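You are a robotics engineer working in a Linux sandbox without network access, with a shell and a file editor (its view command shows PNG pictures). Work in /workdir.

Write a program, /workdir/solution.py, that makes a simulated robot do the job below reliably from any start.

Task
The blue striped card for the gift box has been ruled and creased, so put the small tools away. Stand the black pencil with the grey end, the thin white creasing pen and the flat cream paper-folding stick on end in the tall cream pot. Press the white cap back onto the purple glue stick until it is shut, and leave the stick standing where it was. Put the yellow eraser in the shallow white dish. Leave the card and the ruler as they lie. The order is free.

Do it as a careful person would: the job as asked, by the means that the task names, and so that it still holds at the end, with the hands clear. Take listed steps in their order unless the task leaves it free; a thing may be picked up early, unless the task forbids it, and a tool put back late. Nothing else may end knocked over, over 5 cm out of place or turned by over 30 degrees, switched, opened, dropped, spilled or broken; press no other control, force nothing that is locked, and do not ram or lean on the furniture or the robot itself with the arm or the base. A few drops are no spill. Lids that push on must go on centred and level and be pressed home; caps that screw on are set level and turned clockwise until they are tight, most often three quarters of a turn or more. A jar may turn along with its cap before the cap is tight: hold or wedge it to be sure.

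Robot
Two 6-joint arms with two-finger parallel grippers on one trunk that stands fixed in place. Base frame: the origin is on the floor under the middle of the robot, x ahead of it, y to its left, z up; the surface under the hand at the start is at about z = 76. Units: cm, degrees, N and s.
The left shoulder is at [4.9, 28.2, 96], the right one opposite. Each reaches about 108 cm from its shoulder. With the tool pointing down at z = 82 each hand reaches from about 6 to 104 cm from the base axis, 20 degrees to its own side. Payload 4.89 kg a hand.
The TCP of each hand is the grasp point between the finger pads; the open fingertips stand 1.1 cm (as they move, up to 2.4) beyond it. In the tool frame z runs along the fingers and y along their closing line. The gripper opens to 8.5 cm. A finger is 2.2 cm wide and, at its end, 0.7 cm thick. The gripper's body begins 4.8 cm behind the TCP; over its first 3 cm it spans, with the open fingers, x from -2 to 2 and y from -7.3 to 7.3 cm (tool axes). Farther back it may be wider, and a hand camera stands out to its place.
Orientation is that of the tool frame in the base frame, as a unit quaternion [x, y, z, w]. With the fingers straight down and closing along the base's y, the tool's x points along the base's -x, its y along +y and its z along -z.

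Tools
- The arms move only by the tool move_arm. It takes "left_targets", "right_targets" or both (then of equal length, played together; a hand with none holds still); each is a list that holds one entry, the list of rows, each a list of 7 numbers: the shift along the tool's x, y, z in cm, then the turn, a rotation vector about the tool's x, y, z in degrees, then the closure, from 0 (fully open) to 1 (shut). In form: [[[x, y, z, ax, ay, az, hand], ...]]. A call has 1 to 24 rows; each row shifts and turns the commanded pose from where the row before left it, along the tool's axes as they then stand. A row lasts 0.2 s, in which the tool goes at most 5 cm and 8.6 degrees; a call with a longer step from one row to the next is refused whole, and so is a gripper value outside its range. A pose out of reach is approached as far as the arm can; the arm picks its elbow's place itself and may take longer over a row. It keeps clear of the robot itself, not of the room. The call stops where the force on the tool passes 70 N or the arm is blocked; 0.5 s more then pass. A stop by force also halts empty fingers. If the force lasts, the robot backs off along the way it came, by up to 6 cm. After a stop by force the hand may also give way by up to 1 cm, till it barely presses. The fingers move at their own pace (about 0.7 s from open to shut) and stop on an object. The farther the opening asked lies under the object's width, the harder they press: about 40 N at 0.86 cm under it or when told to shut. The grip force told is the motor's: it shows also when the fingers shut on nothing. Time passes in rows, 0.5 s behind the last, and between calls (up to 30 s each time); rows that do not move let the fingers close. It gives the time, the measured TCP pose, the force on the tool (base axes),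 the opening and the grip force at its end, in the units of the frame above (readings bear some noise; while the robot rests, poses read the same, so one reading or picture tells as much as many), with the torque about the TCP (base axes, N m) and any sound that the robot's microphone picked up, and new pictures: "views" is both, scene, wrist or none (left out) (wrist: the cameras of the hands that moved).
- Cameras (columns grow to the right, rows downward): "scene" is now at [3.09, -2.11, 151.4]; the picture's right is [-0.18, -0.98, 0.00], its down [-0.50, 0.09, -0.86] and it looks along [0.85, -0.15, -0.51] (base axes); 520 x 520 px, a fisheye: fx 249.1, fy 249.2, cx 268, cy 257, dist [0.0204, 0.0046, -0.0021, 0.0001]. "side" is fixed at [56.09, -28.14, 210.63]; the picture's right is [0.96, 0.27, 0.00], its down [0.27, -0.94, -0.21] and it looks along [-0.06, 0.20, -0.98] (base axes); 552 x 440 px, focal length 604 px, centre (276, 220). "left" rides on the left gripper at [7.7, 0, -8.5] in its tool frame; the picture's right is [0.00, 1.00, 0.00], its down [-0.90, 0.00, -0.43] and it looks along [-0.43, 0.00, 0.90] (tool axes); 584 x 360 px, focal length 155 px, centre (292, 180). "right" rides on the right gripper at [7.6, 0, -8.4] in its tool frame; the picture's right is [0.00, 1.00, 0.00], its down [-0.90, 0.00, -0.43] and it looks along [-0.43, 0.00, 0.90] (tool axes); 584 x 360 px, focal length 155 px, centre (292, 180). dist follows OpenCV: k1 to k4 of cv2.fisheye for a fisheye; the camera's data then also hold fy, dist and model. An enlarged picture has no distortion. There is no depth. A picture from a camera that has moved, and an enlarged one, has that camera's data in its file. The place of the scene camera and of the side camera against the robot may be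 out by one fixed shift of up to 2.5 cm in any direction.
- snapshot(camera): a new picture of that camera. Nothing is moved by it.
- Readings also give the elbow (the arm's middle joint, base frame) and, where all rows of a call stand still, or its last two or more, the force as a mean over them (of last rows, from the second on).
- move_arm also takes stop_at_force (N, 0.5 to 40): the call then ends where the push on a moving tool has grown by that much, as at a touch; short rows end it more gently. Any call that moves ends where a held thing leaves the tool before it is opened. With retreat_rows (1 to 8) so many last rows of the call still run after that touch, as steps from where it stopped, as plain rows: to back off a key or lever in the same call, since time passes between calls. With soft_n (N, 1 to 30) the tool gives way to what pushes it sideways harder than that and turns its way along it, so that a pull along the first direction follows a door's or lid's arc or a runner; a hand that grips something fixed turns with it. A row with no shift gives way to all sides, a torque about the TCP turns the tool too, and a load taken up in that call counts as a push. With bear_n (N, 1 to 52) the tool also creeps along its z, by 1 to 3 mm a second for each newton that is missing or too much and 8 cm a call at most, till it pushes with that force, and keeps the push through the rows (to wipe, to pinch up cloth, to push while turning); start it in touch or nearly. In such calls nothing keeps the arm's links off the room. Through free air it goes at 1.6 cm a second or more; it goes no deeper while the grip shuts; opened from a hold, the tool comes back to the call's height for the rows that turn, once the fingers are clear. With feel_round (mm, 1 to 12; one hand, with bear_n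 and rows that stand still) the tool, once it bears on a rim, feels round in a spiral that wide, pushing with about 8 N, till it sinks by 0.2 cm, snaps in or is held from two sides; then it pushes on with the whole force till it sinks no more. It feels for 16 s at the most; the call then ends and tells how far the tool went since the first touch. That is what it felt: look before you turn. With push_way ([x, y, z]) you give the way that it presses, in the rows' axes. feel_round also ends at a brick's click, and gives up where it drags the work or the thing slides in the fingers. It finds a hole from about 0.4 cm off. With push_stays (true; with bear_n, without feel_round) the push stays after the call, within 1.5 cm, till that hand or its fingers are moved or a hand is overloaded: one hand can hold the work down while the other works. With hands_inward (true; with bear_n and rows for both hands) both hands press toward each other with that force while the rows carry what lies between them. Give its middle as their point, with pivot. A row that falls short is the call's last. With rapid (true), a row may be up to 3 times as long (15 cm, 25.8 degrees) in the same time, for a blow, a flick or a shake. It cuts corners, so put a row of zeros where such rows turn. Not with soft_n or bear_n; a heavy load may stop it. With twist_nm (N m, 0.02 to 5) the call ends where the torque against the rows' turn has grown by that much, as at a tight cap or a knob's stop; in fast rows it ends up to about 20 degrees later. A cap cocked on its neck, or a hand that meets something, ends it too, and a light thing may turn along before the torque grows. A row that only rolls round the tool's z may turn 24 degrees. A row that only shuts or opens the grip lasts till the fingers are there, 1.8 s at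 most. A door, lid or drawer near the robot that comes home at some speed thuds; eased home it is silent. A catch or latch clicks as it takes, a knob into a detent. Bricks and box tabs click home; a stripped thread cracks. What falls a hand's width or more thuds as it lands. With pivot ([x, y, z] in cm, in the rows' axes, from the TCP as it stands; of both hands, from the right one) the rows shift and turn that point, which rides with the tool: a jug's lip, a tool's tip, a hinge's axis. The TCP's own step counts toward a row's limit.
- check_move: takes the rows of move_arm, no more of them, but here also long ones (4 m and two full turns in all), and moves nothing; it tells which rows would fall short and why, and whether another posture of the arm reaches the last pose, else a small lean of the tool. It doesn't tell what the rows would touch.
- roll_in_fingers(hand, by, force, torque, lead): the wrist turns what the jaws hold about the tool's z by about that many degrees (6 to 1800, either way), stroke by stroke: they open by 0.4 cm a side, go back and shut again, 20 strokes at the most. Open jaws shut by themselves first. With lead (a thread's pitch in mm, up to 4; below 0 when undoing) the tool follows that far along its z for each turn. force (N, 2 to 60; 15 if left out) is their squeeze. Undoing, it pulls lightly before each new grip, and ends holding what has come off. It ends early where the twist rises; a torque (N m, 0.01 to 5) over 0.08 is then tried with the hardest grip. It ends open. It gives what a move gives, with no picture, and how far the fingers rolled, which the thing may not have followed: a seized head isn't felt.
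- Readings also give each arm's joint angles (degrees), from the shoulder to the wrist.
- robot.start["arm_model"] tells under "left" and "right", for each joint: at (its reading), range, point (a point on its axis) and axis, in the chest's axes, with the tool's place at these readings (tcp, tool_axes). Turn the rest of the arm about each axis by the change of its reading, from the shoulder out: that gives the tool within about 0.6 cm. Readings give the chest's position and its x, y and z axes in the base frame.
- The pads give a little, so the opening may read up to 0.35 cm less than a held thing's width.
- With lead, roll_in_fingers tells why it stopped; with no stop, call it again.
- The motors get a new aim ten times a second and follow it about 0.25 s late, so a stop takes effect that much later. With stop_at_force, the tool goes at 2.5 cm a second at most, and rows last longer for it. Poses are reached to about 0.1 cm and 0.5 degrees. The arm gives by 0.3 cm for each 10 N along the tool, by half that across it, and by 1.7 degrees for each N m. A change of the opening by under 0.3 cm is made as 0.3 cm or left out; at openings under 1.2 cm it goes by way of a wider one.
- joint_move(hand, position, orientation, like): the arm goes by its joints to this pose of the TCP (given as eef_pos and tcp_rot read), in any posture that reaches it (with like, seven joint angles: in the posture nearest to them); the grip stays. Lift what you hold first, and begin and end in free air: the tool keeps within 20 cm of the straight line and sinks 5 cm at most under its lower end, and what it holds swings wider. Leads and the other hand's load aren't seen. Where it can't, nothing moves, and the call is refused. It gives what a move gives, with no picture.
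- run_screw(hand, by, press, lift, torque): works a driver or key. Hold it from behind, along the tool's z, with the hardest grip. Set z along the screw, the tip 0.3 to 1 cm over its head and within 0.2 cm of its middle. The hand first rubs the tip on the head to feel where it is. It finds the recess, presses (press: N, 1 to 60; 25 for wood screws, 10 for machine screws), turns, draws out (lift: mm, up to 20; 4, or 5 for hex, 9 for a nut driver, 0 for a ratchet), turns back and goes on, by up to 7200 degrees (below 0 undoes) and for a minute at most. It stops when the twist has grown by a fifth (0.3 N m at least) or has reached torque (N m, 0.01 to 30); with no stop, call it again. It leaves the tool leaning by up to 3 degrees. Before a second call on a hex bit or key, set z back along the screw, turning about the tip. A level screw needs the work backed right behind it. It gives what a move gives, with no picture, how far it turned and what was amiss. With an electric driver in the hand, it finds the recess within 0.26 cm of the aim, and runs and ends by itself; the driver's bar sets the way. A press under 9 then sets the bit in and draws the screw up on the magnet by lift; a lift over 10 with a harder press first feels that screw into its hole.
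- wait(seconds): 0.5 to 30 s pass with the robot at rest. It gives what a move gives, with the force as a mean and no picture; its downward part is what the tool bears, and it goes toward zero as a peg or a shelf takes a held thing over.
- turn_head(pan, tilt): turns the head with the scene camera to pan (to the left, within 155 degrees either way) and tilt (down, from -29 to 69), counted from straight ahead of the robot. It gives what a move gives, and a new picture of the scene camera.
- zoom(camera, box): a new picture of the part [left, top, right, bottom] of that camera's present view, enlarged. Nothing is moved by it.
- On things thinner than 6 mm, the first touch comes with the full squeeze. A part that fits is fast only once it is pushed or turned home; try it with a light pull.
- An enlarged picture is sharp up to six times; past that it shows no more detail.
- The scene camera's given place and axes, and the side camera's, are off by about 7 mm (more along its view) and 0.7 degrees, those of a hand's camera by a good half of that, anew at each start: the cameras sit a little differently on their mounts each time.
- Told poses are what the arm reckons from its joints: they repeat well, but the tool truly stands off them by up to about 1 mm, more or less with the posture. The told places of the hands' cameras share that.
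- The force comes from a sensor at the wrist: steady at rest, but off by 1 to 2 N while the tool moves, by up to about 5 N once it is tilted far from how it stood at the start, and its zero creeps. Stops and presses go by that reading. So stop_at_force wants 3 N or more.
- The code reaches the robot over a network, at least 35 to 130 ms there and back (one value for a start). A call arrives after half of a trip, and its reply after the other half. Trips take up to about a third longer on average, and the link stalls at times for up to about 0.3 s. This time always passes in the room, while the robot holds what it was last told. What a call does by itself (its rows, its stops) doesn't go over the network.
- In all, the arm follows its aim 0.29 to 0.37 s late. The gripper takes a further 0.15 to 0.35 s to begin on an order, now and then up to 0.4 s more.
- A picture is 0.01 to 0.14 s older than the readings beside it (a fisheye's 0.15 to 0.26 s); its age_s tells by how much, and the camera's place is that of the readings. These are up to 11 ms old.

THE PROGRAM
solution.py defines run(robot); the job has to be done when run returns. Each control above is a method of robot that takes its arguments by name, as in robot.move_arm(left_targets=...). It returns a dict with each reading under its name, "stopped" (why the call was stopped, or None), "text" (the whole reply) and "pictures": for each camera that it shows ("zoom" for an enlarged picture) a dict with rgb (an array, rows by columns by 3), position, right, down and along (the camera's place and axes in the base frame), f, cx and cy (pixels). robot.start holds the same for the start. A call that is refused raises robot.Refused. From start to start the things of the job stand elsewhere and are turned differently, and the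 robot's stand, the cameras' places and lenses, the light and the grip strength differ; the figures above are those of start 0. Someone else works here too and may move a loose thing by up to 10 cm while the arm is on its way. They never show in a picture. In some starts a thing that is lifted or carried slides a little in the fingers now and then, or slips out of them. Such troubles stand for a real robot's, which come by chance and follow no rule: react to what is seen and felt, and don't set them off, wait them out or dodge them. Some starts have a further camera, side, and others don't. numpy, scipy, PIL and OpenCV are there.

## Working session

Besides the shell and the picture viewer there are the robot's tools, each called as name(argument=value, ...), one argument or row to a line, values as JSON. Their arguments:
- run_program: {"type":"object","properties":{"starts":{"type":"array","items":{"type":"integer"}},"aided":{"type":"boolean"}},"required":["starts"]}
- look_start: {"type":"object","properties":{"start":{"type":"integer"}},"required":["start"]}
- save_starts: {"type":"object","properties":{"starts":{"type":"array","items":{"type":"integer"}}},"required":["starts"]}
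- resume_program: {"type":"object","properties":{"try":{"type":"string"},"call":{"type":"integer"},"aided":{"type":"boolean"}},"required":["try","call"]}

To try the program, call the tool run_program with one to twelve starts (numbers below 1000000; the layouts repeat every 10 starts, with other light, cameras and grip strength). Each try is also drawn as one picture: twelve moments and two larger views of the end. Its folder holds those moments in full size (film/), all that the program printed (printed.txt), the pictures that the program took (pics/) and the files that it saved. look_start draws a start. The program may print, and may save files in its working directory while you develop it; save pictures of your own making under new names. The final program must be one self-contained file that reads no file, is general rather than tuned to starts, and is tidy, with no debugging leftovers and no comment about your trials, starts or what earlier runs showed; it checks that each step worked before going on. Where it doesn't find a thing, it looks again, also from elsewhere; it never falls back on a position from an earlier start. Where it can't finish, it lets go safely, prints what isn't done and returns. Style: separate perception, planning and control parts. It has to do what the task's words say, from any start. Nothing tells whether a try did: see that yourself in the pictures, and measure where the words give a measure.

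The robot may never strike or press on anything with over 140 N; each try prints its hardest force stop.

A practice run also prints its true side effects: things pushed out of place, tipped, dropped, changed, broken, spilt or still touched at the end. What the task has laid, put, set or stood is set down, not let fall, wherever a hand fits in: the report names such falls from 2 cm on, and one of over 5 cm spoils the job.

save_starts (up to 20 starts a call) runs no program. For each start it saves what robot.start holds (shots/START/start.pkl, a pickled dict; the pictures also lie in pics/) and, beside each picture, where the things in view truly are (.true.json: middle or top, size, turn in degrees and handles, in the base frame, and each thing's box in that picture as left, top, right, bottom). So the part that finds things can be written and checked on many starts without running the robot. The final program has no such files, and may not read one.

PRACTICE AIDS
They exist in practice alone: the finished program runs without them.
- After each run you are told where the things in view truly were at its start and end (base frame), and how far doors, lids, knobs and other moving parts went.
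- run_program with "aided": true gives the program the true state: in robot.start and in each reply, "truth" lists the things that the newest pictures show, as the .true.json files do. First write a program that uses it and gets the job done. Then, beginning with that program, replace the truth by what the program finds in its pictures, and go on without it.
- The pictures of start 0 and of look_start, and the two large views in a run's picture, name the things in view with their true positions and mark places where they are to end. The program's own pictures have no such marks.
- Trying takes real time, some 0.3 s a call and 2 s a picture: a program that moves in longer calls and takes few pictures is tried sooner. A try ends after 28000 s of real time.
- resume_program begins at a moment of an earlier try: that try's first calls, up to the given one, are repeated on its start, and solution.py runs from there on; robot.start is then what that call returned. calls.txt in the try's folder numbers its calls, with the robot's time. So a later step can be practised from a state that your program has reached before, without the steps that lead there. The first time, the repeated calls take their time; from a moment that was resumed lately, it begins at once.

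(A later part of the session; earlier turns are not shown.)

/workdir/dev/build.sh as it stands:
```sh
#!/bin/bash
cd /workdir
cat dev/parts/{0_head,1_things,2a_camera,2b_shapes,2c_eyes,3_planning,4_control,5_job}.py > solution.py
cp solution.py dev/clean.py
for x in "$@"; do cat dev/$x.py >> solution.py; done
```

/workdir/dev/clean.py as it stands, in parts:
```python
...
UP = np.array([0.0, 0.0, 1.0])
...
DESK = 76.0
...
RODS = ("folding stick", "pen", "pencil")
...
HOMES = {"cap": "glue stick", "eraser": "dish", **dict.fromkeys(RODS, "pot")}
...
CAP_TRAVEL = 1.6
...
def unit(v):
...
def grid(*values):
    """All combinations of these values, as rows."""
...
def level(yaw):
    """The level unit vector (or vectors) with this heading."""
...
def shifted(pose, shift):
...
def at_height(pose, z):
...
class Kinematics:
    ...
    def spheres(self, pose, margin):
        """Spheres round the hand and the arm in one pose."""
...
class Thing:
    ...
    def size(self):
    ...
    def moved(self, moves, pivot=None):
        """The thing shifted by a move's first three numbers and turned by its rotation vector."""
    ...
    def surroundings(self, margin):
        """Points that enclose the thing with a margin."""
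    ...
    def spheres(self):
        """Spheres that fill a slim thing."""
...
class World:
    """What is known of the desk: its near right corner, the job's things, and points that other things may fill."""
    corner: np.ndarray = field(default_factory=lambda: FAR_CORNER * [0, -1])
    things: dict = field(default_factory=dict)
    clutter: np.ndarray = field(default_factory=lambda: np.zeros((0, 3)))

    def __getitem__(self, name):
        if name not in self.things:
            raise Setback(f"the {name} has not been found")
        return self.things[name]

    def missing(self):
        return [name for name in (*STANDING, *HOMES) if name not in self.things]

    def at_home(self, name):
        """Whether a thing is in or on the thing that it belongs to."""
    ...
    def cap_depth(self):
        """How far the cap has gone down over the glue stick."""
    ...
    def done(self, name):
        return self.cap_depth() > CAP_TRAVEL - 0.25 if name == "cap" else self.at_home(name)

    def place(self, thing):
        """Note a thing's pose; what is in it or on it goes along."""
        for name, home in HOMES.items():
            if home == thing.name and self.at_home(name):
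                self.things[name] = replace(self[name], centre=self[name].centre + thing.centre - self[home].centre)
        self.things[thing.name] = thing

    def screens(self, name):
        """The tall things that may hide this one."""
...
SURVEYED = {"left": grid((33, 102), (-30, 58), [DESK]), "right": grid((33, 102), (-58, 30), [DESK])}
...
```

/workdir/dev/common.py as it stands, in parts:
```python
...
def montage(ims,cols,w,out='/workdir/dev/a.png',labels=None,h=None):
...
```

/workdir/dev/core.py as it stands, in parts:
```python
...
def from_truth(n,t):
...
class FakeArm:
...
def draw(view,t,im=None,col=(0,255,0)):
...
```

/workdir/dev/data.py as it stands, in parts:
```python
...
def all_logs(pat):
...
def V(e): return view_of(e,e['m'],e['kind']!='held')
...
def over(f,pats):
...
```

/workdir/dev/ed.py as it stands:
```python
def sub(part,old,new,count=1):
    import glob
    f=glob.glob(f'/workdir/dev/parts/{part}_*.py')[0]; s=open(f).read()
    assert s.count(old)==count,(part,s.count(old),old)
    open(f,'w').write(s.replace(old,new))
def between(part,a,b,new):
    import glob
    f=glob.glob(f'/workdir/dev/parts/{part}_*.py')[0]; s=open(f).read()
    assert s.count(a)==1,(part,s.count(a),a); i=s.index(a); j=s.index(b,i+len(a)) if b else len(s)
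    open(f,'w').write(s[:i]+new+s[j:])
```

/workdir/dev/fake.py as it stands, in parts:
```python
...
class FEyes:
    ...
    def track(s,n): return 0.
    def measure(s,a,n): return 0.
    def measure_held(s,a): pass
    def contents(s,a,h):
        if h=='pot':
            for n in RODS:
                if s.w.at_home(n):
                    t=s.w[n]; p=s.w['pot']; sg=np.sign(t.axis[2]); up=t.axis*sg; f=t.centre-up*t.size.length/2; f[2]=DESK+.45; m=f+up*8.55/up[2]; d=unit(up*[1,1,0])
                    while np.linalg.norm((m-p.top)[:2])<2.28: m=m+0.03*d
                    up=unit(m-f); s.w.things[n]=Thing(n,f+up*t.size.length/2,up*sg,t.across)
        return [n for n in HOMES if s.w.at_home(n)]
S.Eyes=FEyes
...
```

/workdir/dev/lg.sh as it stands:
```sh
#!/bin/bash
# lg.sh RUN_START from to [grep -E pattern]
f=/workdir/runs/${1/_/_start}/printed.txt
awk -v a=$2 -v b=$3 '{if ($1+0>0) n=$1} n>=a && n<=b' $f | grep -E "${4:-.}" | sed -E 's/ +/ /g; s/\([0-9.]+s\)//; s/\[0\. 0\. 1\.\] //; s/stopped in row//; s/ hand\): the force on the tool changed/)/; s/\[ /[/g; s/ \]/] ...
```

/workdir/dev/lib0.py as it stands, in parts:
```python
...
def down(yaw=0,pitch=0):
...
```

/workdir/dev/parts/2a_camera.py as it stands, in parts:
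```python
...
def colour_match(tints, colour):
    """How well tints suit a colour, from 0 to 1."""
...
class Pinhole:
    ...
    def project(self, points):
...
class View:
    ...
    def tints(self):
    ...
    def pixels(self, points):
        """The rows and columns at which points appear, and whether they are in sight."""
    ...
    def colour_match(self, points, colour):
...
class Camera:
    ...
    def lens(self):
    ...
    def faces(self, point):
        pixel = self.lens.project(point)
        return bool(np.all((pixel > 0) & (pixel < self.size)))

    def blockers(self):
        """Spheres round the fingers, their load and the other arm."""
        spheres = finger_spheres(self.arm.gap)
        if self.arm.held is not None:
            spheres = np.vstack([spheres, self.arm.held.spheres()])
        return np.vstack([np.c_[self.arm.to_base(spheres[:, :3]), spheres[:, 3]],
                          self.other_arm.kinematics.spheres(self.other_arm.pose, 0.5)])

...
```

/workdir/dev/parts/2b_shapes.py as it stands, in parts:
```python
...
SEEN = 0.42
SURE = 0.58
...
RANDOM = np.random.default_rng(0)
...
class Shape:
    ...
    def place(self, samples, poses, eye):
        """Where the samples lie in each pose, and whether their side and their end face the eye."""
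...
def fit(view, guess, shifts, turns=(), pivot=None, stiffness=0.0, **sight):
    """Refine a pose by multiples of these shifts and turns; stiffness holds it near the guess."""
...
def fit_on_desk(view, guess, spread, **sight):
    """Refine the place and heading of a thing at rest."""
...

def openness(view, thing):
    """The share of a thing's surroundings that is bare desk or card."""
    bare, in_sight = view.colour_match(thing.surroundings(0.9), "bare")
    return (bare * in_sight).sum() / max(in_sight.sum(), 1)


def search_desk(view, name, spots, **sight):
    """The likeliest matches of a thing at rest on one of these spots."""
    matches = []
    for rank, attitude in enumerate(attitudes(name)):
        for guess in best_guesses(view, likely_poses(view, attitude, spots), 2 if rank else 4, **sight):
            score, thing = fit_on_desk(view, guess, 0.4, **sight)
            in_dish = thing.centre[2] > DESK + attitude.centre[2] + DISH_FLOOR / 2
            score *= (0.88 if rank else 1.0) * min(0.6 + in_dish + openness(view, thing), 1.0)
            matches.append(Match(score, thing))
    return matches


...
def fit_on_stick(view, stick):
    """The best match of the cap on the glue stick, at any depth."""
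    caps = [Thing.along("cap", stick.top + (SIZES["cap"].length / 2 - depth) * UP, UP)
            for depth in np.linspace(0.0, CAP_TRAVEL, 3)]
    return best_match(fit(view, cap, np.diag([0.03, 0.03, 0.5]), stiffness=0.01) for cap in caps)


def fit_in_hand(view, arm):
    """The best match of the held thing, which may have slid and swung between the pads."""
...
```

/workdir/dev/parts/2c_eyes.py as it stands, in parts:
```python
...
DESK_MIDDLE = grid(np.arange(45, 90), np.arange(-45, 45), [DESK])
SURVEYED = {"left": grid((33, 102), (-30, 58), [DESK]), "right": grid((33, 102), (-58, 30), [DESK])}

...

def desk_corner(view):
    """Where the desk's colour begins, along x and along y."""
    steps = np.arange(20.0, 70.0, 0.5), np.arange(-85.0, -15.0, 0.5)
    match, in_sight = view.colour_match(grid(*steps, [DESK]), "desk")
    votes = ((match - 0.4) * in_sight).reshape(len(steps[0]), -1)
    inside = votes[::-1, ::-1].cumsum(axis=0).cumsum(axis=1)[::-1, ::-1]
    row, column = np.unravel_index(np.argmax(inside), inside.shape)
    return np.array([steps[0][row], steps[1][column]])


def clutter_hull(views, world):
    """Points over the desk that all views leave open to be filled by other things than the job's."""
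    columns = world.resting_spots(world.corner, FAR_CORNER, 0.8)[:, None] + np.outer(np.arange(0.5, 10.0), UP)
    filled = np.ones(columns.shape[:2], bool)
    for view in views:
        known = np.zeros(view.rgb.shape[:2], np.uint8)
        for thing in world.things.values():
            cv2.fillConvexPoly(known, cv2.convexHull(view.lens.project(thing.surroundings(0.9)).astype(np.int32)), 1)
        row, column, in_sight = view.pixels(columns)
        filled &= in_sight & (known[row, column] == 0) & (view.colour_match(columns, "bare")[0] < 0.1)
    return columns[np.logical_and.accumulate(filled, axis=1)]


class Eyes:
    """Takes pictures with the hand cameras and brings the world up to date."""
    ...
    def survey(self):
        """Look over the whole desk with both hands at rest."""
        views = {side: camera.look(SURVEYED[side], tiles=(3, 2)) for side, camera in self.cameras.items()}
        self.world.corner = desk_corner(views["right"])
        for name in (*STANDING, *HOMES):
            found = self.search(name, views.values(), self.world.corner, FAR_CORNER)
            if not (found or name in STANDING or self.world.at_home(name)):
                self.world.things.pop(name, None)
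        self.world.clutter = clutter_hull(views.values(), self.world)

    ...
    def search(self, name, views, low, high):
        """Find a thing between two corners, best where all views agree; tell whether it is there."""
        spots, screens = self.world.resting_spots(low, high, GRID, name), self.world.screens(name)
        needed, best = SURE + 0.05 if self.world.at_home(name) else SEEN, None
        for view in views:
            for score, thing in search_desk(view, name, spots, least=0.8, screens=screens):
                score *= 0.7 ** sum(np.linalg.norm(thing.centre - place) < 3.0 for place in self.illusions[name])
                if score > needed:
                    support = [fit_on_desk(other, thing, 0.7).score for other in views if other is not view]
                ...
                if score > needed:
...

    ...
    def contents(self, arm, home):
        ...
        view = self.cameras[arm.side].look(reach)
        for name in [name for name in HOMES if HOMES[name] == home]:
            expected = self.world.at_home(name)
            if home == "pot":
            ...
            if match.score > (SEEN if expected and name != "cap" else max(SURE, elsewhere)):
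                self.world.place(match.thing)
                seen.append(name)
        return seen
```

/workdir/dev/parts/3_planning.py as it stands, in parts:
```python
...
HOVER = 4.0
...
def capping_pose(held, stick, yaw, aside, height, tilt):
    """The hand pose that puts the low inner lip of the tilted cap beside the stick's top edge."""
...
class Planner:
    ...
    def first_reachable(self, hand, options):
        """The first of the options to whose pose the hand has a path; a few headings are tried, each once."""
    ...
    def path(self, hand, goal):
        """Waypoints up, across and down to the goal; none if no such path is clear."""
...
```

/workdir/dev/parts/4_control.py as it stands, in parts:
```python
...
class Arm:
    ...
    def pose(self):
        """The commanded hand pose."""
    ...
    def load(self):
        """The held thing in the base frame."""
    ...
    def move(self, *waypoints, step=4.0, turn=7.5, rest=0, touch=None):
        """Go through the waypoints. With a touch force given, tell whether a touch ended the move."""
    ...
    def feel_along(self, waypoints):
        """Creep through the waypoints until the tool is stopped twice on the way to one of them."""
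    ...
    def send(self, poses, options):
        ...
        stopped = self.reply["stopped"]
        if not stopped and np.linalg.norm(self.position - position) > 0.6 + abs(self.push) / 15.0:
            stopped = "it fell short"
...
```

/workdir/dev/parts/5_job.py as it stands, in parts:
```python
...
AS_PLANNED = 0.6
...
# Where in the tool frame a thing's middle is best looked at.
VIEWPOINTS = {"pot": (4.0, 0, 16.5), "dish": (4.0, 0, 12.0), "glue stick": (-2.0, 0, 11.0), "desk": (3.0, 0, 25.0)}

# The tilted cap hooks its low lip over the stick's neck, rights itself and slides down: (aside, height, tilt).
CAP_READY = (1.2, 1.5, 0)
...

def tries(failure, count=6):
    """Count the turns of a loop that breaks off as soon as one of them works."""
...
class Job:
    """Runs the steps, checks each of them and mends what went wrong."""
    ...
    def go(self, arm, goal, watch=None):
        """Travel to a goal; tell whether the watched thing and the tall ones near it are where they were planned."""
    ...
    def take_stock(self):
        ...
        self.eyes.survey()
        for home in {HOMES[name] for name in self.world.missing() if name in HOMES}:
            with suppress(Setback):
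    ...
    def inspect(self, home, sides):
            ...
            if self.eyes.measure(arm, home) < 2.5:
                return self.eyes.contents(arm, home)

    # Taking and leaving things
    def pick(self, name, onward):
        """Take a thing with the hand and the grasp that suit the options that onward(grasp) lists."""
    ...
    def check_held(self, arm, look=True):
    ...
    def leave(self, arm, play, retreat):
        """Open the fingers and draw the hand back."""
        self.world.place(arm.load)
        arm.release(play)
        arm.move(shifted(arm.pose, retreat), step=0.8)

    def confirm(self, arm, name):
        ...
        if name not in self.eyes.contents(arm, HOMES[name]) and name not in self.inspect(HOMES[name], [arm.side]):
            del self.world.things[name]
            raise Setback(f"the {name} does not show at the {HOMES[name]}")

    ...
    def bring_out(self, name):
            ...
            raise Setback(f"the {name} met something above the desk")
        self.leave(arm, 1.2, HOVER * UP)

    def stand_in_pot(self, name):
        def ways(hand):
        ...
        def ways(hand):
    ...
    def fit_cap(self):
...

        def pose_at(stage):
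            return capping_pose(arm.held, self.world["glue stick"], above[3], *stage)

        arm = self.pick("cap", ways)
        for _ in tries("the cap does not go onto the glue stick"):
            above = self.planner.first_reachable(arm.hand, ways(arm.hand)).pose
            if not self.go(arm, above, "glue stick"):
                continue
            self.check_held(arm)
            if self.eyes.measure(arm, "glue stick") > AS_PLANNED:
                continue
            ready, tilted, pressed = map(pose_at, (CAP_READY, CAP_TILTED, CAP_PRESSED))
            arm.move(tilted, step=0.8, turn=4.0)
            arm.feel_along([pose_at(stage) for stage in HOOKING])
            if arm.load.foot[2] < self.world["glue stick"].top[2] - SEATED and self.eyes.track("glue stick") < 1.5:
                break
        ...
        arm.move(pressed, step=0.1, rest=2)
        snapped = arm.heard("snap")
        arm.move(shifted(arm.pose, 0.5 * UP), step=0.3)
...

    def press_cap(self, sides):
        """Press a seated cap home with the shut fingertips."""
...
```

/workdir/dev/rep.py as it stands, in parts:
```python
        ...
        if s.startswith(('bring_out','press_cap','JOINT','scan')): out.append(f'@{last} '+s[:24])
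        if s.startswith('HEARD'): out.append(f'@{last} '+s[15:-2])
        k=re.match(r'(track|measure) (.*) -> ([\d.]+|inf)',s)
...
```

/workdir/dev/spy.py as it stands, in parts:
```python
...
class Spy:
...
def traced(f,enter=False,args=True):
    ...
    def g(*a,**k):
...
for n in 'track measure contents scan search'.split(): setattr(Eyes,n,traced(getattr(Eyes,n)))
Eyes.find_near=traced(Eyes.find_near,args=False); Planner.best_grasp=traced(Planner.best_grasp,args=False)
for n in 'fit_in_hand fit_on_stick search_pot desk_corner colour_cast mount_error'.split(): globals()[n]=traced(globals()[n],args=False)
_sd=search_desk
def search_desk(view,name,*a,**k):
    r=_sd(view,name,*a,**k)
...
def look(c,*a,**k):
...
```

```bash
cd /workdir/dev; cat > t2.py <<'EOF'
from data import *
for run,L in all_logs('014_start124'):
    last=None
    for e in L['log']:
        c=e['truth']['cap']; g=e['truth']['glue stick']
        k=(c['centre'],c['tilt'],g['centre'],g['tilt'])
        if k!=last and e['call']>100: print(e['call'],k); last=k
        if e['tag'][1:]==('glue stick',) and e['call']>120: v=V(e); m=fit_on_desk(v,from_truth('glue stick',g),.4); c=fit_on_stick(v,m.thing); print(e['call'],round(m.score,2),round(c.score,2),c.thing.centre)
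EOF
python t2.py | head -20; ./lg.sh 014_124 50 118 "stop"; ./lg.sh 014_128 50 118 "stop|HEARD"
```

```text
106 ([66.5, 2.0, 86.4], 1, [65.9, 1.1, 79.7], 0)
118 ([65.8, 1.0, 84.6], 1, [66.0, 1.1, 79.7], 0)
130 ([65.7, 0.9, 84.4], 21, [66.0, 1.3, 79.7], 0)
147 0.66 0.31 [65.61  1.13 82.57]
164 0.7 0.37 [65.83  1.22 82.66]
167 0.73 0.23 [65.87  1.16 82.73]
176 0.76 0.0 [65.83  1.3  84.65]
181 0.78 0.23 [65.82  1.14 82.62]
194 0.72 0.38 [65.77  1.19 82.79]
197 0.78 0.32 [65.79  1.3  82.69]
206 0.76 0.4 [65.79  1.25 83.06]
212 0.71 0.14 [65.81  1.17 84.36]
227 0.68 0.44 [66.08  1.24 82.89]
231 0.74 0.37 [66.13  1.27 83.06]
241 0.76 0.38 [66.13  1.27 83.1 ]
247 0.75 0.16 [65.83  1.11 84.25]
 50 72.5 stop:  5 (right) [65.85 0.89 86.58] [-0.4 0. 1.1]
 51 73.9 stop:  4 (right) [65.77 0.86 86.58] [-0.1 0.1 1.3]
 63 90.4 stop:  5 (right) [65.71 0.79 86.56] [-0.1 0.5 1.8]
 64 91.9 stop:  5 (right) [65.73 0.8 86.56] [0. 0.2 1.8]
 76 108.5 stop:  5 (right) [65.73 0.84 86.56] [0. 0.3 1.2]
 77 110.0 stop:  5 (right) [65.72 0.8 86.56] [0. 0.5 1.3]
 89 126.8 stop:  5 (right) [65.63 0.84 86.59] [-0.1 0.1 1.8]
 90 128.2 stop:  4 (right) [65.64 0.79 86.58] [-0.5 -0.2 1.5]
 102 144.5 stop:  5 (right) [65.68 0.67 86.55] [-0.3 -0.1 1.]
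 103 146.0 stop:  5 (right) [65.64 0.68 86.55] [0. 0.3 1.6]
 116 164.2 stop:  5 (right) [65.75 0.9 86.21] [-0.2 -0.3 1.8]
 117 165.6 stop:  5 (right) [65.77 0.91 86.2] [-0.1 0.1 1.4]
 50 72.8 stop:  4 (right) [42.26 29.27 86.61] [-0.3 0.2 0.7]
 62 89.4 stop:  5 (right) [42.27 29.36 86.61] [-0.3 0. 0.8]
 63 90.8 stop:  4 (right) [42.25 29.3 86.62] [-0.3 0.5 0.6]
 74 106.4 stop:  4 (right) [42.3 29.34 86.62] [-0.3 0.3 1.7]
 75 107.9 stop:  4 (right) [42.3 29.32 86.62] [-0.5 0.5 1.]
 86 123.2 stop:  4 (right) [42.23 29.29 86.63] [-0.1 0.7 0.5]
 87 124.6 stop:  4 (right) [42.25 29.31 86.64] [-0.1 0.4 0.7]
 99 140.9 stop:  4 (right) [42.28 29.32 86.63] [0.1 0.8 0.7]
 100 142.5 stop:  5 (right) [42.31 29.34 86.64] [-0.4 0.4 1.3]
 114 163.8 HEARD ['heard: snap']
```

```bash
cd /workdir/dev; cat > t2.py <<'EOF'
from data import *
def f(run,L):
    e=[e for e in L['log'] if e['kind']=='survey' and e['side']=='right'][0]; v=V(e); c=L['corner']+[5,0]; o=[]
    for G in (grid(c[0]-np.arange(1,6.),np.arange(-50,0.),[76]),grid(c[0]+np.arange(1,6.),np.arange(-50,0.),[76]),grid(np.arange(42,60.),c[1]-np.arange(2,8.),[76]),grid(np.arange(42,60.),c[1]+np.arange(1,6.),[76])):
        r,cc,s=v.pixels(G); o.append(np.median(v.tints[r,cc][s],0)[:2] if s.any() else [np.nan]*2)
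    yield np.r_[desk_corner(v)-c,np.ravel(o)]
R=np.array(over(f,'01[1-4]')); print(np.nanpercentile(R,(0,10,50,90,100),axis=0))
EOF
python t2.py
```

```text
[[-15.    -1.5    0.04   0.2    0.23   0.19  -0.02   0.12   0.25   0.2 ]
 [-15.    -1.     0.08   0.27   0.25   0.2   -0.01   0.16   0.27   0.2 ]
 [ -1.5   -1.     0.14   0.3    0.27   0.23   0.01   0.21   0.29   0.23]
 [  0.5   -0.5    0.16   0.33   0.29   0.24   0.03   0.25   0.33   0.26]
 [  0.5    6.5    0.19   0.33   0.31   0.25   0.03   0.27   0.45   0.34]]
```

```bash
cd /workdir/dev && python - <<'EOF'
from ed import *
between('2c','def desk_corner(','def clutter_hull(','''def desk_corner(views):
    """Where the desk's pink begins, along x and along y."""
    steps, votes = (np.arange(20.0, 60.0, 0.5), np.arange(-85.0, -25.0, 0.5)), -0.01
    for view in views:
        row, column, in_sight = view.pixels(grid(*steps, [DESK]))
        votes = votes + in_sight * np.sign(view.tints[row, column] @ [1.0, -0.5, 0.0] - 0.075)
    inside = votes.reshape(len(steps[0]), -1)[::-1, ::-1].cumsum(axis=0).cumsum(axis=1)[::-1, ::-1]
    row, column = np.unravel_index(np.argmax(inside), inside.shape)
    return np.array([steps[0][row], steps[1][column]])


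''')
sub('2c','desk_corner(views["right"])','desk_corner(views)')
sub('2c','''views = {side: camera.look(SURVEYED[side], tiles=(3, 2)) for side, camera in self.cameras.items()}''','''views = [camera.look(SURVEYED[side], tiles=(3, 2)) for side, camera in self.cameras.items()]''')
sub('2c','views.values()','views',2)
sub('2c','grid((33, 102)','grid((31, 102)',2)
sub('2c','''        needed, best = SURE + 0.05 if self.world.at_home(name) else SEEN, None
''','''        needed, best = max(SURE, self.certainties[name]) + 0.05 if self.world.at_home(name) else SEEN, None
''')
sub('2a','''        pixel = self.lens.project(point)
        return bool(np.all((pixel > 0) & (pixel < self.size)))''','''        """Whether the camera looks down on a point."""
        pixel = self.lens.project(point)
        return bool(np.all((pixel > 0) & (pixel < self.size))) and unit(self.lens.position - point)[2] > 0.42''')
sub('2a','self.arm.held.spheres()])','self.arm.held.spheres() + [0, 0, 0, 0.3]])')
sub('2c','''        for name in [name for name in HOMES if HOMES[name] == home]:
''','''        for name in [name for name in HOMES if HOMES[name] == home and not (arm.held and arm.held.name == name)]:
''')
sub('2c','''                self.world.place(match.thing)
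''','''                self.world.place(match.thing)
                self.certainties[name] = match.score
''')
between('2b','def openness(','def search_desk(','''def openness(view, thing):
    """The share of a thing's surroundings that is bare desk or card."""
    around = thing.surroundings(0.9)
    if thing.name in RODS:
        line, aside = np.linspace(thing.foot, thing.top, 12), (thing.size.width / 2 + 0.9) * thing.across
        around = np.vstack([line - aside, line + aside])
    bare, in_sight = view.colour_match(around, "bare")
    return (bare * in_sight).sum() / max(in_sight.sum(), 1)


''')
sub('2b','min(0.6 + in_dish + openness','min(0.5 + in_dish + openness')
sub('2b','''fit(view, cap, np.diag([0.03, 0.03, 0.5]), stiffness=0.01) for cap in caps)''','''fit(view, cap, np.diag([0.03, 0.03, 0.5]), play * np.eye(3)[:2], cap.foot, stiffness=0.01)
                      for cap, play in zip(caps, (12.0, 2.0, 0.5)))''')
sub('2b','''    """The best match of the cap on the glue stick, at any depth."""''','''    """The best match of the cap on the glue stick, at any depth; at the very top it may sit askew."""''')
sub('1','''    things: dict = field(default_factory=dict)
''','''    things: dict = field(default_factory=dict)
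    unchecked: set = field(default_factory=set)
''')
sub('1','''    """What is known of the desk: its near right corner, the job's things, and points that other things may fill."""''','''    """What is known of the desk: its near right corner, the job's things, and points that other things may fill.

    A thing is unchecked from when a hand lets go of it until it is seen again.
    """''')
sub('1','''        return self.cap_depth() > CAP_TRAVEL - 0.25 if name == "cap" else self.at_home(name)
''','''        there = self.cap_depth() > CAP_TRAVEL - 0.25 if name == "cap" else self.at_home(name)
        return there and name not in self.unchecked
''')
sub('1','''        self.things[thing.name] = thing
''','''        self.things[thing.name] = thing
        self.unchecked.discard(thing.name)
''')
sub('4','> 0.6 + abs(self.push) / 15.0','> 1.2 + abs(self.push) / 15.0')
sub('5','''"pot": (4.0, 0, 16.5)''','''"pot": (6.0, 4.5, 16.5)''')
sub('5','''for name in self.world.missing() if name in HOMES}:''','''for name in HOMES if name in {*self.world.missing(), *self.world.unchecked}}:''')
sub('5','''                return self.eyes.contents(arm, home)
''','''                break
        seen = self.eyes.contents(arm, home)
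        for name in [name for name in self.world.unchecked if HOMES[name] == home]:
            self.world.things.pop(name, None)
        return seen
''')
sub('5','''        self.world.place(arm.load)
''','''        self.world.place(arm.load)
        self.world.unchecked.add(arm.held.name)
''')
sub('5','''            del self.world.things[name]
''','')
sub('5','''        self.leave(arm, 1.2, HOVER * UP)
''','''        self.leave(arm, 1.2, HOVER * UP)
        self.eyes.measure(arm, name)
''')
between('5','# The tilted cap hooks','def tries(','''# The cap's stages as (aside, height, tilt). It touches the stick's top off centre to feel its height.
# Then it tilts, hooks its low lip over the neck, rights itself and slides down.
CAP_READY = (1.2, 1.5, 0)
CAP_LEVEL = (0.45, 0.55, 0)
CAP_TOUCHING = (0.45, -0.8, 0)
CAP_TILTED = (0.5, 0.4, 20)
HOOKING = [(0.5, -0.2, 20), (-0.2, -0.2, 20), (-0.2, -0.2, 10), (-0.2, -0.2, 0), (-0.1, -0.7, 0), (0.0, -1.1, 0)]
CAP_PRESSED = (0.0, -CAP_TRAVEL - 0.75, 0)
SEATED = 0.45


''')
between('5','''        def pose_at(stage):''','''        snapped =''','''        arm = self.pick("cap", ways)
        for _ in tries("the cap does not go onto the glue stick"):
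            above = self.planner.first_reachable(arm.hand, ways(arm.hand)).pose
            if self.go(arm, above, "glue stick"):
                self.check_held(arm)
                if self.eyes.measure(arm, "glue stick") < AS_PLANNED:
                    depth = self.hook_cap(arm)
                    if depth > SEATED and self.eyes.track("glue stick") < 1.5:
                        break
                    arm.move(at_height(arm.pose, above[2]), step=0.3)
        arm.move(shifted(arm.pose, (depth + CAP_PRESSED[1]) * UP), step=0.1, rest=2)
''')
sub('5','''    def press_cap(self''','''    def hook_cap(self, arm):
        """Work the held cap over the stick's neck; tell how deep it sits, if it sits level."""
        stick, yaw = self.world["glue stick"], arm.pose[3]
        arm.move(capping_pose(arm.held, stick, yaw, *CAP_LEVEL), step=0.5)
        if not arm.move(capping_pose(arm.held, stick, yaw, *CAP_TOUCHING), step=0.08, touch=3.0):
            return 0.0
        stick = replace(stick, centre=stick.centre + (arm.load.foot - stick.top) * UP)
        pose_at = partial(capping_pose, arm.held, stick, yaw)
        arm.move(pose_at(*CAP_LEVEL), pose_at(*CAP_TILTED), step=0.3, turn=4.0)
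        arm.feel_along([pose_at(*stage) for stage in HOOKING])
        self.check_held(arm)
        return (stick.top - arm.load.foot)[2] if arm.load.axis[2] > 0.98 else 0.0

    def press_cap(self''')
s=open('spy.py').read().replace("Eyes.find_near=","Job.hook_cap=traced(Job.hook_cap); Eyes.find_near=",1); open('spy.py','w').write(s)
s=open('rep.py').read().replace("        if s.startswith('HEARD')","        if s.startswith('hook_cap'): out.append(f'@{last} hook '+s.split()[3])\n        if s.startswith('fit_on_stick'): out.append('on '+s.split()[2]+' z'+s.split(']')[0].split()[-1])\n        if s.startswith('HEARD')"); open('rep.py','w').write(s)
s=open('fake.py').read().replace("        return [n for n in HOMES if s.w.at_home(n)]","        s.w.unchecked.clear(); return [n for n in HOMES if s.w.at_home(n)]").replace("def measure(s,a,n): return","def measure(s,a,n): s.w.unchecked.discard(n); return"); open('fake.py','w').write(s)
EOF
sed -i 's/desk_corner(v)-c/desk_corner([V(e) for e in L["log"] if e["kind"]=="survey"][:2])-c/' t2.py; export OMP_NUM_THREADS=1 OPENBLAS_NUM_THREADS=1; python t2.py | cut -c1-16; cat > e_held.py <<'EOF'
from data import *
def f(run,L):
    for e in L['log']:
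        if e['kind']!='held' or e['held']['name']=='eraser' or run=='013_start121' and 95<e['call']<150: continue
        n=e['held']['name']
        if n in RODS and e['truth'][n]['foot_top_z'][0]<77.5 and e['truth'][n]['centre'][2]>82 or n not in e['fresh']: continue
        v=V(e)
        for pert in(0,1):
            a=FakeArm(e); h0=a.held
            if pert: a.held=a.held.moved(np.r_[a.held.axis*RANDOM.choice([-1,1])*RANDOM.uniform(0.2,0.7),0,RANDOM.normal(0,8),0],np.array([0,0,2.]))
            sc,t=fit_in_hand(v,a); err=(t.centre-e['truth'][n]['centre'])@a.axes; ang=np.degrees(np.cross(h0.axis,t.axis@a.axes)[1])
            yield n,pert,(sc,*err,ang),e['id'],draw(v,t) if sc<.45 or np.abs(err).max()>.6 else None
A=over(f,sys.argv[1]); R=defaultdict(list)
for n,p,r,*_ in A: R[n,p].append(r)
for n,r in sorted(R.items()):
    r=np.array(r); print(n,len(r),'score',np.percentile(r[:,0],(0,10,50)),'mean',r[:,1:].mean(0),'sd',r[:,1:].std(0),'max',np.abs(r[:,1:]).max(0))
B=[a for a in A if a[4] is not None and not a[1]][:12]
if B: montage([b[4] for b in B],3,430,labels=[f"{b[3]} {np.array(b[2]).round(2)}" for b in B])
EOF
python e_held.py 01[2-4]
```

```text
[[ 0.   -1.    0
 [ 0.   -1.    0
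 [ 0.5  -0.5   0
 [ 3.   -0.5   0
 [ 3.5  -0.5   0
('cap', 0) 71 score [0.65 0.71 0.77] mean [-0.08  0.02  0.14  0.14] sd [0.07 0.08 0.06 0.35] max [0.23 0.25 0.26 1.16]
('cap', 1) 71 score [0.63 0.71 0.76] mean [-0.08  0.02  0.13 -0.03] sd [0.07 0.08 0.07 0.96] max [0.28 0.25 0.25 7.32]
('folding stick', 0) 40 score [0.55 0.6  0.7 ] mean [ 0.09 -0.    0.13 -1.15] sd [0.13 0.08 0.13 1.82] max [0.39 0.16 0.45 8.28]
('folding stick', 1) 40 score [0.47 0.59 0.69] mean [ 0.05  0.    0.12 -0.75] sd [0.23 0.08 0.24 3.14] max [0.65 0.17 0.68 8.62]
('pen', 0) 39 score [0.3  0.51 0.66] mean [-0.03  0.03 -0.06  0.09] sd [0.11 0.13 0.1  1.5 ] max [0.25 0.28 0.27 4.56]
('pen', 1) 39 score [0.26 0.51 0.66] mean [-0.02  0.03  0.02 -1.01] sd [0.13 0.14 0.27 3.56] max [ 0.28  0.32  0.91 11.69]
('pencil', 0) 35 score [0.36 0.49 0.68] mean [0.08 0.   0.01 0.37] sd [0.12 0.09 0.21 2.18] max [0.4  0.22 0.69 7.66]
('pencil', 1) 35 score [0.38 0.49 0.65] mean [ 0.05  0.   -0.    0.78] sd [0.23 0.09 0.27 3.04] max [0.81 0.2  0.72 8.33]
```

View /workdir/dev/a.png

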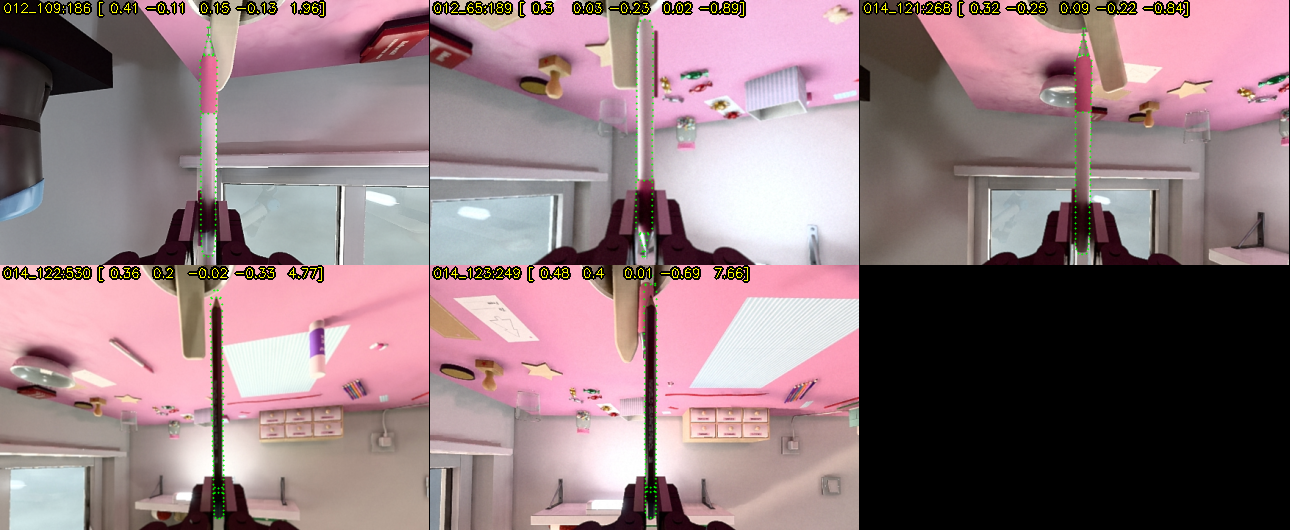

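```bash
cd /workdir/dev; ./build.sh spy; python -c "import sys; sys.path.insert(0,'/workdir'); import solution"
```

```text
(no output)
```

run_program(
  starts=[121,122,124,125,129,130],
  aided=true,
)

```text
start 121: the program ran to its end; ended at 323 s after 199 calls; force stops 0; side effects: none; picture: runs/015_start121/film.png
truly, at the start (base frame, cm): graphite pencil middle [89.7, 9.3, 76.4], turned -60.0 degrees; brush pot middle [50.3, -13.2, 80.5], turned -79.0 degrees; creasing pen middle [75.2, -10.0, 76.5], turned 127.0 degrees; paper burnisher middle [77.6, -24.3, 76.3], turned 95.0 degrees; glue stick middle [43.4, -2.5, 79.7], turned -59.0 degrees; eraser middle [71.6, -28.5, 76.5], turned -144.0 degrees; bead dish middle [55.9, -41.8, 77.9], turned -54.0 degrees; gift tag middle [66.5, -45.5, 76.0], its own corners [[62.4, -42.0, 76.0], [61.7, -47.9, 76.0], [70.6, -49.0, 76.0], [71.3, -43.1, 76.0]], 100% lying open; gift tag middle [67.0, -36.0, 76.0], its own corners [[62.3, -33.4, 76.0], [62.8, -39.4, 76.0], [71.7, -38.6, 76.0], [71.2, -32.6, 76.0]], 100% lying open; glue stick cap middle [48.0, 0.0, 77.2], turned -90.0 degrees; ink pad lid middle [67.4, -58.0, 77.7], turned to -0.0 degrees (shut 0.0, open 150.0); ink pad middle [67.5, -58.0, 76.7], turned -90.0 degrees; star stamp middle [79.0, -48.0, 79.0], turned -98.0 degrees; wooden star middle [82.4, -38.0, 76.2], turned -90.0 degrees; striped card middle [77.5, 10.5, 76.0], its own corners [[62.5, 21.4, 76.0], [62.3, 0.0, 76.0], [92.0, -0.4, 76.0], [92.2, 21.1, 76.0]], 100% lying open; bonbon charm middle [70.4, 29.0, 76.3], turned -117.0 degrees
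truly, at the end (base frame, cm): graphite pencil middle [49.8, -15.1, 83.4], turned 132.0 degrees; brush pot middle [50.3, -13.2, 80.5], turned -79.0 degrees; creasing pen middle [50.7, -15.1, 83.0], turned 156.0 degrees; paper burnisher middle [51.3, -13.5, 82.9], turned 149.0 degrees; glue stick middle [43.4, -2.4, 79.7], turned -60.0 degrees; eraser middle [56.0, -41.6, 77.2], turned -150.0 degrees; bead dish middle [55.9, -41.8, 77.9], turned -54.0 degrees
truly, parts that move: ink pad lid turns from 0 (shut) to 150 (open) degrees: -0 at the start, -0 to -0 on the way, -0 at the end

start 122: the program ran to its end; ended at 338 s after 199 calls; force stops 0; side effects: none; picture: runs/015_start122/film.png
truly, at the start (base frame, cm): graphite pencil middle [69.1, 11.5, 76.4], turned -179.0 degrees; brush pot middle [44.4, 3.3, 80.5], turned 15.0 degrees; creasing pen middle [66.5, -18.2, 76.5], turned 0.0 degrees; paper burnisher middle [75.0, -25.7, 76.3], turned -153.0 degrees; glue stick middle [66.1, 16.1, 79.7], turned -162.0 degrees; eraser middle [78.3, -5.8, 76.5], turned -88.0 degrees; bead dish middle [62.3, -38.1, 77.9], turned 15.0 degrees; gift tag middle [72.0, -36.0, 76.0], its own corners [[67.3, -33.4, 76.0], [67.8, -39.4, 76.0], [76.7, -38.6, 76.0], [76.2, -32.6, 76.0]], 100% lying open; gift tag middle [71.5, -45.5, 76.0], its own corners [[67.4, -42.0, 76.0], [66.7, -47.9, 76.0], [75.6, -49.0, 76.0], [76.3, -43.1, 76.0]], 100% lying open; bonbon charm middle [75.4, 29.0, 76.3], turned -117.0 degrees; glue stick cap middle [53.0, 0.0, 77.2], turned -90.0 degrees; ink pad lid middle [72.4, -58.0, 77.7], turned to -0.0 degrees (shut 0.0, open 150.0)
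truly, at the end (base frame, cm): graphite pencil middle [45.1, 4.6, 83.2], turned -166.0 degrees; brush pot middle [44.2, 3.3, 80.5], turned 15.0 degrees; creasing pen middle [45.2, 1.6, 83.0], turned 178.0 degrees; paper burnisher middle [45.5, 3.2, 83.0], turned 173.0 degrees; glue stick middle [66.2, 16.0, 79.7], turned -162.0 degrees; eraser middle [62.3, -38.0, 77.2], turned -90.0 degrees; bead dish middle [62.3, -38.1, 77.9], turned 15.0 degrees
truly, parts that move: ink pad lid turns from 0 (shut) to 150 (open) degrees: -0 at the start, -0 to -0 on the way, -0 at the end

start 124: the program ran to its end; ended at 584 s after 348 calls; force stops 0; side effects: none; picture: runs/015_start124/film.png
truly, at the start (base frame, cm): graphite pencil middle [79.6, 11.2, 76.4], turned 148.0 degrees; brush pot middle [54.9, 9.3, 80.5], turned 45.0 degrees; creasing pen middle [72.7, -13.8, 76.5], turned 173.0 degrees; paper burnisher middle [73.0, -20.9, 76.3], turned 25.0 degrees; glue stick middle [65.9, 1.1, 79.7], turned 112.0 degrees; eraser middle [86.0, -16.3, 76.5], turned -42.0 degrees; bead dish middle [42.6, -26.5, 77.9], turned 47.0 degrees; glue stick cap middle [48.0, 5.0, 77.2], turned -90.0 degrees; striped card middle [77.5, 15.5, 76.0], its own corners [[62.5, 26.4, 76.0], [62.3, 5.0, 76.0], [92.0, 4.6, 76.0], [92.2, 26.1, 76.0]], 100% lying open; bonbon charm middle [70.4, 34.0, 76.3], turned -117.0 degrees; gift tag middle [67.0, -31.0, 76.0], its own corners [[62.3, -28.4, 76.0], [62.8, -34.4, 76.0], [71.7, -33.6, 76.0], [71.2, -27.6, 76.0]], 100% lying open; gift tag middle [66.5, -40.5, 76.0], its own corners [[62.4, -37.0, 76.0], [61.7, -42.9, 76.0], [70.6, -44.0, 76.0], [71.3, -38.1, 76.0]], 100% lying open
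truly, at the end (base frame, cm): graphite pencil middle [55.2, 10.5, 83.7], turned 176.0 degrees; brush pot middle [54.9, 9.4, 80.5], turned 43.0 degrees; creasing pen middle [55.6, 11.2, 83.1], turned -165.0 degrees; paper burnisher middle [56.0, 9.7, 82.9], turned -155.0 degrees; glue stick middle [65.9, 1.0, 79.7], turned 114.0 degrees; eraser middle [42.7, -26.7, 77.2], turned -30.0 degrees; bead dish middle [42.6, -26.5, 77.9], turned 47.0 degrees
truly, parts that move: ink pad lid turns from 0 (shut) to 150 (open) degrees: -0 at the start, -0 to -0 on the way, -0 at the end

start 125: the program ran to its end; ended at 322 s after 209 calls; force stops 0; side effects: none; picture: runs/015_start125/film.png
truly, at the start (base frame, cm): graphite pencil middle [74.1, 15.9, 76.4], turned 157.0 degrees; brush pot middle [66.2, -24.9, 80.5], turned 78.0 degrees; creasing pen middle [75.2, -36.2, 76.5], turned -80.0 degrees; paper burnisher middle [75.7, -11.2, 76.3], turned -159.0 degrees; glue stick middle [61.1, -2.5, 79.7], turned -138.0 degrees; eraser middle [65.9, -9.5, 76.5], turned 75.0 degrees; bead dish middle [41.7, -13.1, 77.9], turned -38.0 degrees; glue stick cap middle [48.0, 0.0, 77.2], turned -90.0 degrees; striped card middle [77.5, 10.5, 76.0], its own corners [[62.5, 21.4, 76.0], [62.3, 0.0, 76.0], [92.0, -0.4, 76.0], [92.2, 21.1, 76.0]], 100% lying open; bonbon charm middle [70.4, 29.0, 76.3], turned -117.0 degrees; gift tag middle [66.5, -45.5, 76.0], its own corners [[62.4, -42.0, 76.0], [61.7, -47.9, 76.0], [70.6, -49.0, 76.0], [71.3, -43.1, 76.0]], 100% lying open; gift tag middle [67.0, -36.0, 76.0], its own corners [[62.3, -33.4, 76.0], [62.8, -39.4, 76.0], [71.7, -38.6, 76.0], [71.2, -32.6, 76.0]], 100% lying open; ink pad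 lid middle [67.4, -58.0, 77.7], turned to -0.0 degrees (shut 0.0, open 150.0); star stamp middle [79.0, -48.0, 79.0], turned -98.0 degrees; ink pad middle [67.5, -58.0, 76.7], turned -90.0 degrees; wooden star middle [82.4, -38.0, 76.2], turned -90.0 degrees
truly, at the end (base frame, cm): graphite pencil middle [64.2, -24.4, 83.7], turned 114.0 degrees; brush pot middle [66.2, -24.9, 80.5], turned 78.0 degrees; creasing pen middle [66.7, -23.0, 83.2], turned -10.0 degrees; paper burnisher middle [67.1, -25.5, 82.8], turned 151.0 degrees; glue stick middle [61.1, -2.5, 79.7], turned -135.0 degrees; eraser middle [41.7, -13.1, 77.2], turned 75.0 degrees; bead dish middle [41.7, -13.1, 77.9], turned -37.0 degrees
truly, parts that move: ink pad lid turns from 0 (shut) to 150 (open) degrees: -0 at the start, -0 to -0 on the way, -0 at the end

start 129: the program ran to its end; ended at 435 s after 250 calls; force stops 0; side effects: none; picture: runs/015_start129/film.png
truly, at the start (base frame, cm): graphite pencil middle [64.8, 0.5, 76.4], turned 4.0 degrees; brush pot middle [43.3, -33.4, 80.5], turned -141.0 degrees; creasing pen middle [64.7, -11.6, 76.5], turned -63.0 degrees; paper burnisher middle [71.9, -23.0, 76.3], turned -82.0 degrees; glue stick middle [56.0, 6.9, 79.7], turned 167.0 degrees; eraser middle [69.5, -34.0, 76.5], turned -112.0 degrees; bead dish middle [38.0, -16.2, 77.9], turned -98.0 degrees; glue stick cap middle [43.0, 0.0, 77.2], turned -90.0 degrees; striped card middle [72.5, 10.4, 76.0], its own corners [[57.5, 21.4, 76.0], [57.3, 0.0, 76.0], [87.0, -0.4, 76.0], [87.2, 21.1, 76.0]], 100% lying open; gift tag middle [62.0, -36.0, 76.0], its own corners [[57.2, -33.4, 76.0], [57.8, -39.4, 76.0], [66.7, -38.6, 76.0],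 [66.2, -32.6, 76.0]], 100% lying open; gift tag middle [61.5, -45.5, 76.0], its own corners [[57.4, -42.0, 76.0], [56.7, -47.9, 76.0], [65.6, -49.0, 76.0], [66.3, -43.1, 76.0]], 100% lying open; star stamp middle [74.0, -48.0, 79.0], turned -98.0 degrees; bonbon charm middle [65.4, 29.0, 76.3], turned -117.0 degrees; ink pad lid middle [62.4, -58.0, 77.7], turned to -0.0 degrees (shut 0.0, open 150.0); wooden star middle [77.4, -38.0, 76.2], turned -90.0 degrees; ink pad middle [62.5, -58.0, 76.7], turned -90.0 degrees
truly, at the end (base frame, cm): graphite pencil middle [44.9, -34.5, 83.7], turned -74.0 degrees; brush pot middle [43.3, -33.4, 80.5], turned -141.0 degrees; creasing pen middle [43.5, -34.2, 82.4], turned 117.0 degrees; paper burnisher middle [71.9, -23.0, 76.3], turned -82.0 degrees; glue stick middle [56.1, 6.9, 79.7], turned 169.0 degrees; eraser middle [38.1, -16.1, 77.2], turned -120.0 degrees; bead dish middle [38.0, -16.2, 77.9], turned -98.0 degrees
truly, parts that move: ink pad lid turns from 0 (shut) to 150 (open) degrees: -0 at the start, -0 to -0 on the way, -0 at the end

start 130: the program ran to its end; ended at 842 s after 505 calls; force stops 0; side effects: none; picture: runs/015_start130/film.png
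truly, at the start (base frame, cm): graphite pencil middle [72.1, 27.5, 76.4], turned -134.0 degrees; brush pot middle [47.7, 2.2, 80.5], turned -115.0 degrees; creasing pen middle [81.0, -9.4, 76.5], turned -104.0 degrees; paper burnisher middle [70.7, -11.5, 76.3], turned 72.0 degrees; glue stick middle [40.9, -3.5, 79.7], turned 127.0 degrees; eraser middle [66.6, 2.6, 76.5], turned -148.0 degrees; bead dish middle [51.9, -30.7, 77.9], turned 5.0 degrees; bonbon charm middle [70.4, 39.0, 76.3], turned -117.0 degrees; striped card middle [77.5, 20.4, 76.0], its own corners [[62.5, 31.4, 76.0], [62.3, 10.0, 76.0], [92.0, 9.6, 76.0], [92.2, 31.1, 76.0]], 100% lying open; glue stick cap middle [48.0, 10.0, 77.2], turned -90.0 degrees; gift tag middle [67.0, -26.0, 76.0], its own corners [[62.3, -23.4, 76.0], [62.8, -29.4, 76.0], [71.7, -28.6, 76.0], [71.2, -22.6, 76.0]], 100% lying open; gift tag middle [66.5, -35.5, 76.0], its own corners [[62.4, -32.0, 76.0], [61.7, -37.9, 76.0], [70.6, -39.0, 76.0], [71.3, -33.1, 76.0]], 100% lying open
truly, at the end (base frame, cm): graphite pencil middle [72.1, 27.5, 76.4], turned -134.0 degrees; brush pot middle [53.3, 1.2, 80.5], turned -118.0 degrees; creasing pen middle [54.7, 2.4, 82.9], turned 153.0 degrees; paper burnisher middle [54.4, 0.9, 82.8], turned 162.0 degrees; glue stick middle [40.6, -3.4, 79.7], turned 129.0 degrees; eraser middle [51.9, -30.8, 77.2], turned -150.0 degrees; bead dish middle [51.9, -30.7, 77.9], turned 5.0 degrees
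truly, parts that move: ink pad lid turns from 0 (shut) to 150 (open) degrees: -0 at the start, -0 to -0 on the way, -0 at the end
```

```bash
cd /workdir/dev; python rep.py 015
```

```text
015_start121 | @61 hook 1.10 | @63 snap | on 0.82 z82.98 | T=323.4 cpu 103
015_start122 | @54 hook 0.76 | @56 snap | on 0.72 z82.99 | @99 [fit_in_hand folding stick 0.83 e0.6] | @107 [fit_in_hand folding stick 0.67 e1.0] | T=338.0 cpu 101
015_start124 | @59 hook 1.02 | @61 snap | on 0.82 z82.95 | @156 Setback with the pencil: the pot cannot be made out from close by. | @176 Setback with the pencil: the pot cannot be made out from close by. | @218 thud | @218 Setback with the pencil: the right arm stopped: stopped in row 15 (right hand): the held thing left the tool; the commanded pose is now the measured o | @236 bring_out pencil | @255 [fit_in_hand pencil 0.41 e0.3] | @268 Setback with the pencil: the pencil cannot be made out from close by. | T=583.6 cpu 238
015_start125 | @57 hook 1.02 | @59 snap | on 0.80 z83.06 | @150 [fit_in_hand pen 0.42 e0.2] | T=322.4 cpu 106
015_start129 | @53 hook 1.07 | @55 snap | on 0.79 z83.02 | @89 Setback with the folding stick: the pot cannot be made out from close by. | @109 Setback with the folding stick: the pot cannot be made out from close by. | @128 Setback with the folding stick: the pot cannot be made out from close by. | @147 Setback with the folding stick: the pot cannot be made out from close by. | @197 [search_pot folding stick 0.59 e31.3] | @200 [search_pot folding stick 0.68 e31.1] | @200 [search_pot folding stick 0.73 e31.1] | @203 [search_pot folding stick 0.78 e31.1] | T=435.1 cpu 180
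015_start130 | @30 track pot 5.69 | @65 hook -0.03 | @82 hook 1.10 | @84 snap | on 0.82 z83. | @155 Setback with the pen: the pot cannot be made out from close by. | @203 Setback with the pen: the pot cannot be made out from close by. | @227 Setback with the pencil: the pot cannot be made out from close by. | @247 Setback with the pencil: the pot cannot be made out from close by. | @267 Setback with the pencil: the pot cannot be made out from close by. | @287 Setback with the pencil: the pot cannot be made out from close by. | @321 Setback with the pencil: the pot cannot be made out from close by. | @341 Setback with the pencil: the pot cannot be made out from close by. | @361 Setback with the pencil: the pot cannot be made out from close by. | @381 Setback with the pencil: the pot cannot be made out from close by. | @415 Setback with the pencil: the pot cannot be made out from close by. | @434 Setback with the pencil: the pot cannot be made out from close by. | @453 Setback with the pencil: the pot cannot be made out from close by. | @473 Setback with the pencil: the pot cannot be made out from close by. | @503 Not done: the pencil is not in the pot. | T=842.0 cpu 454
```

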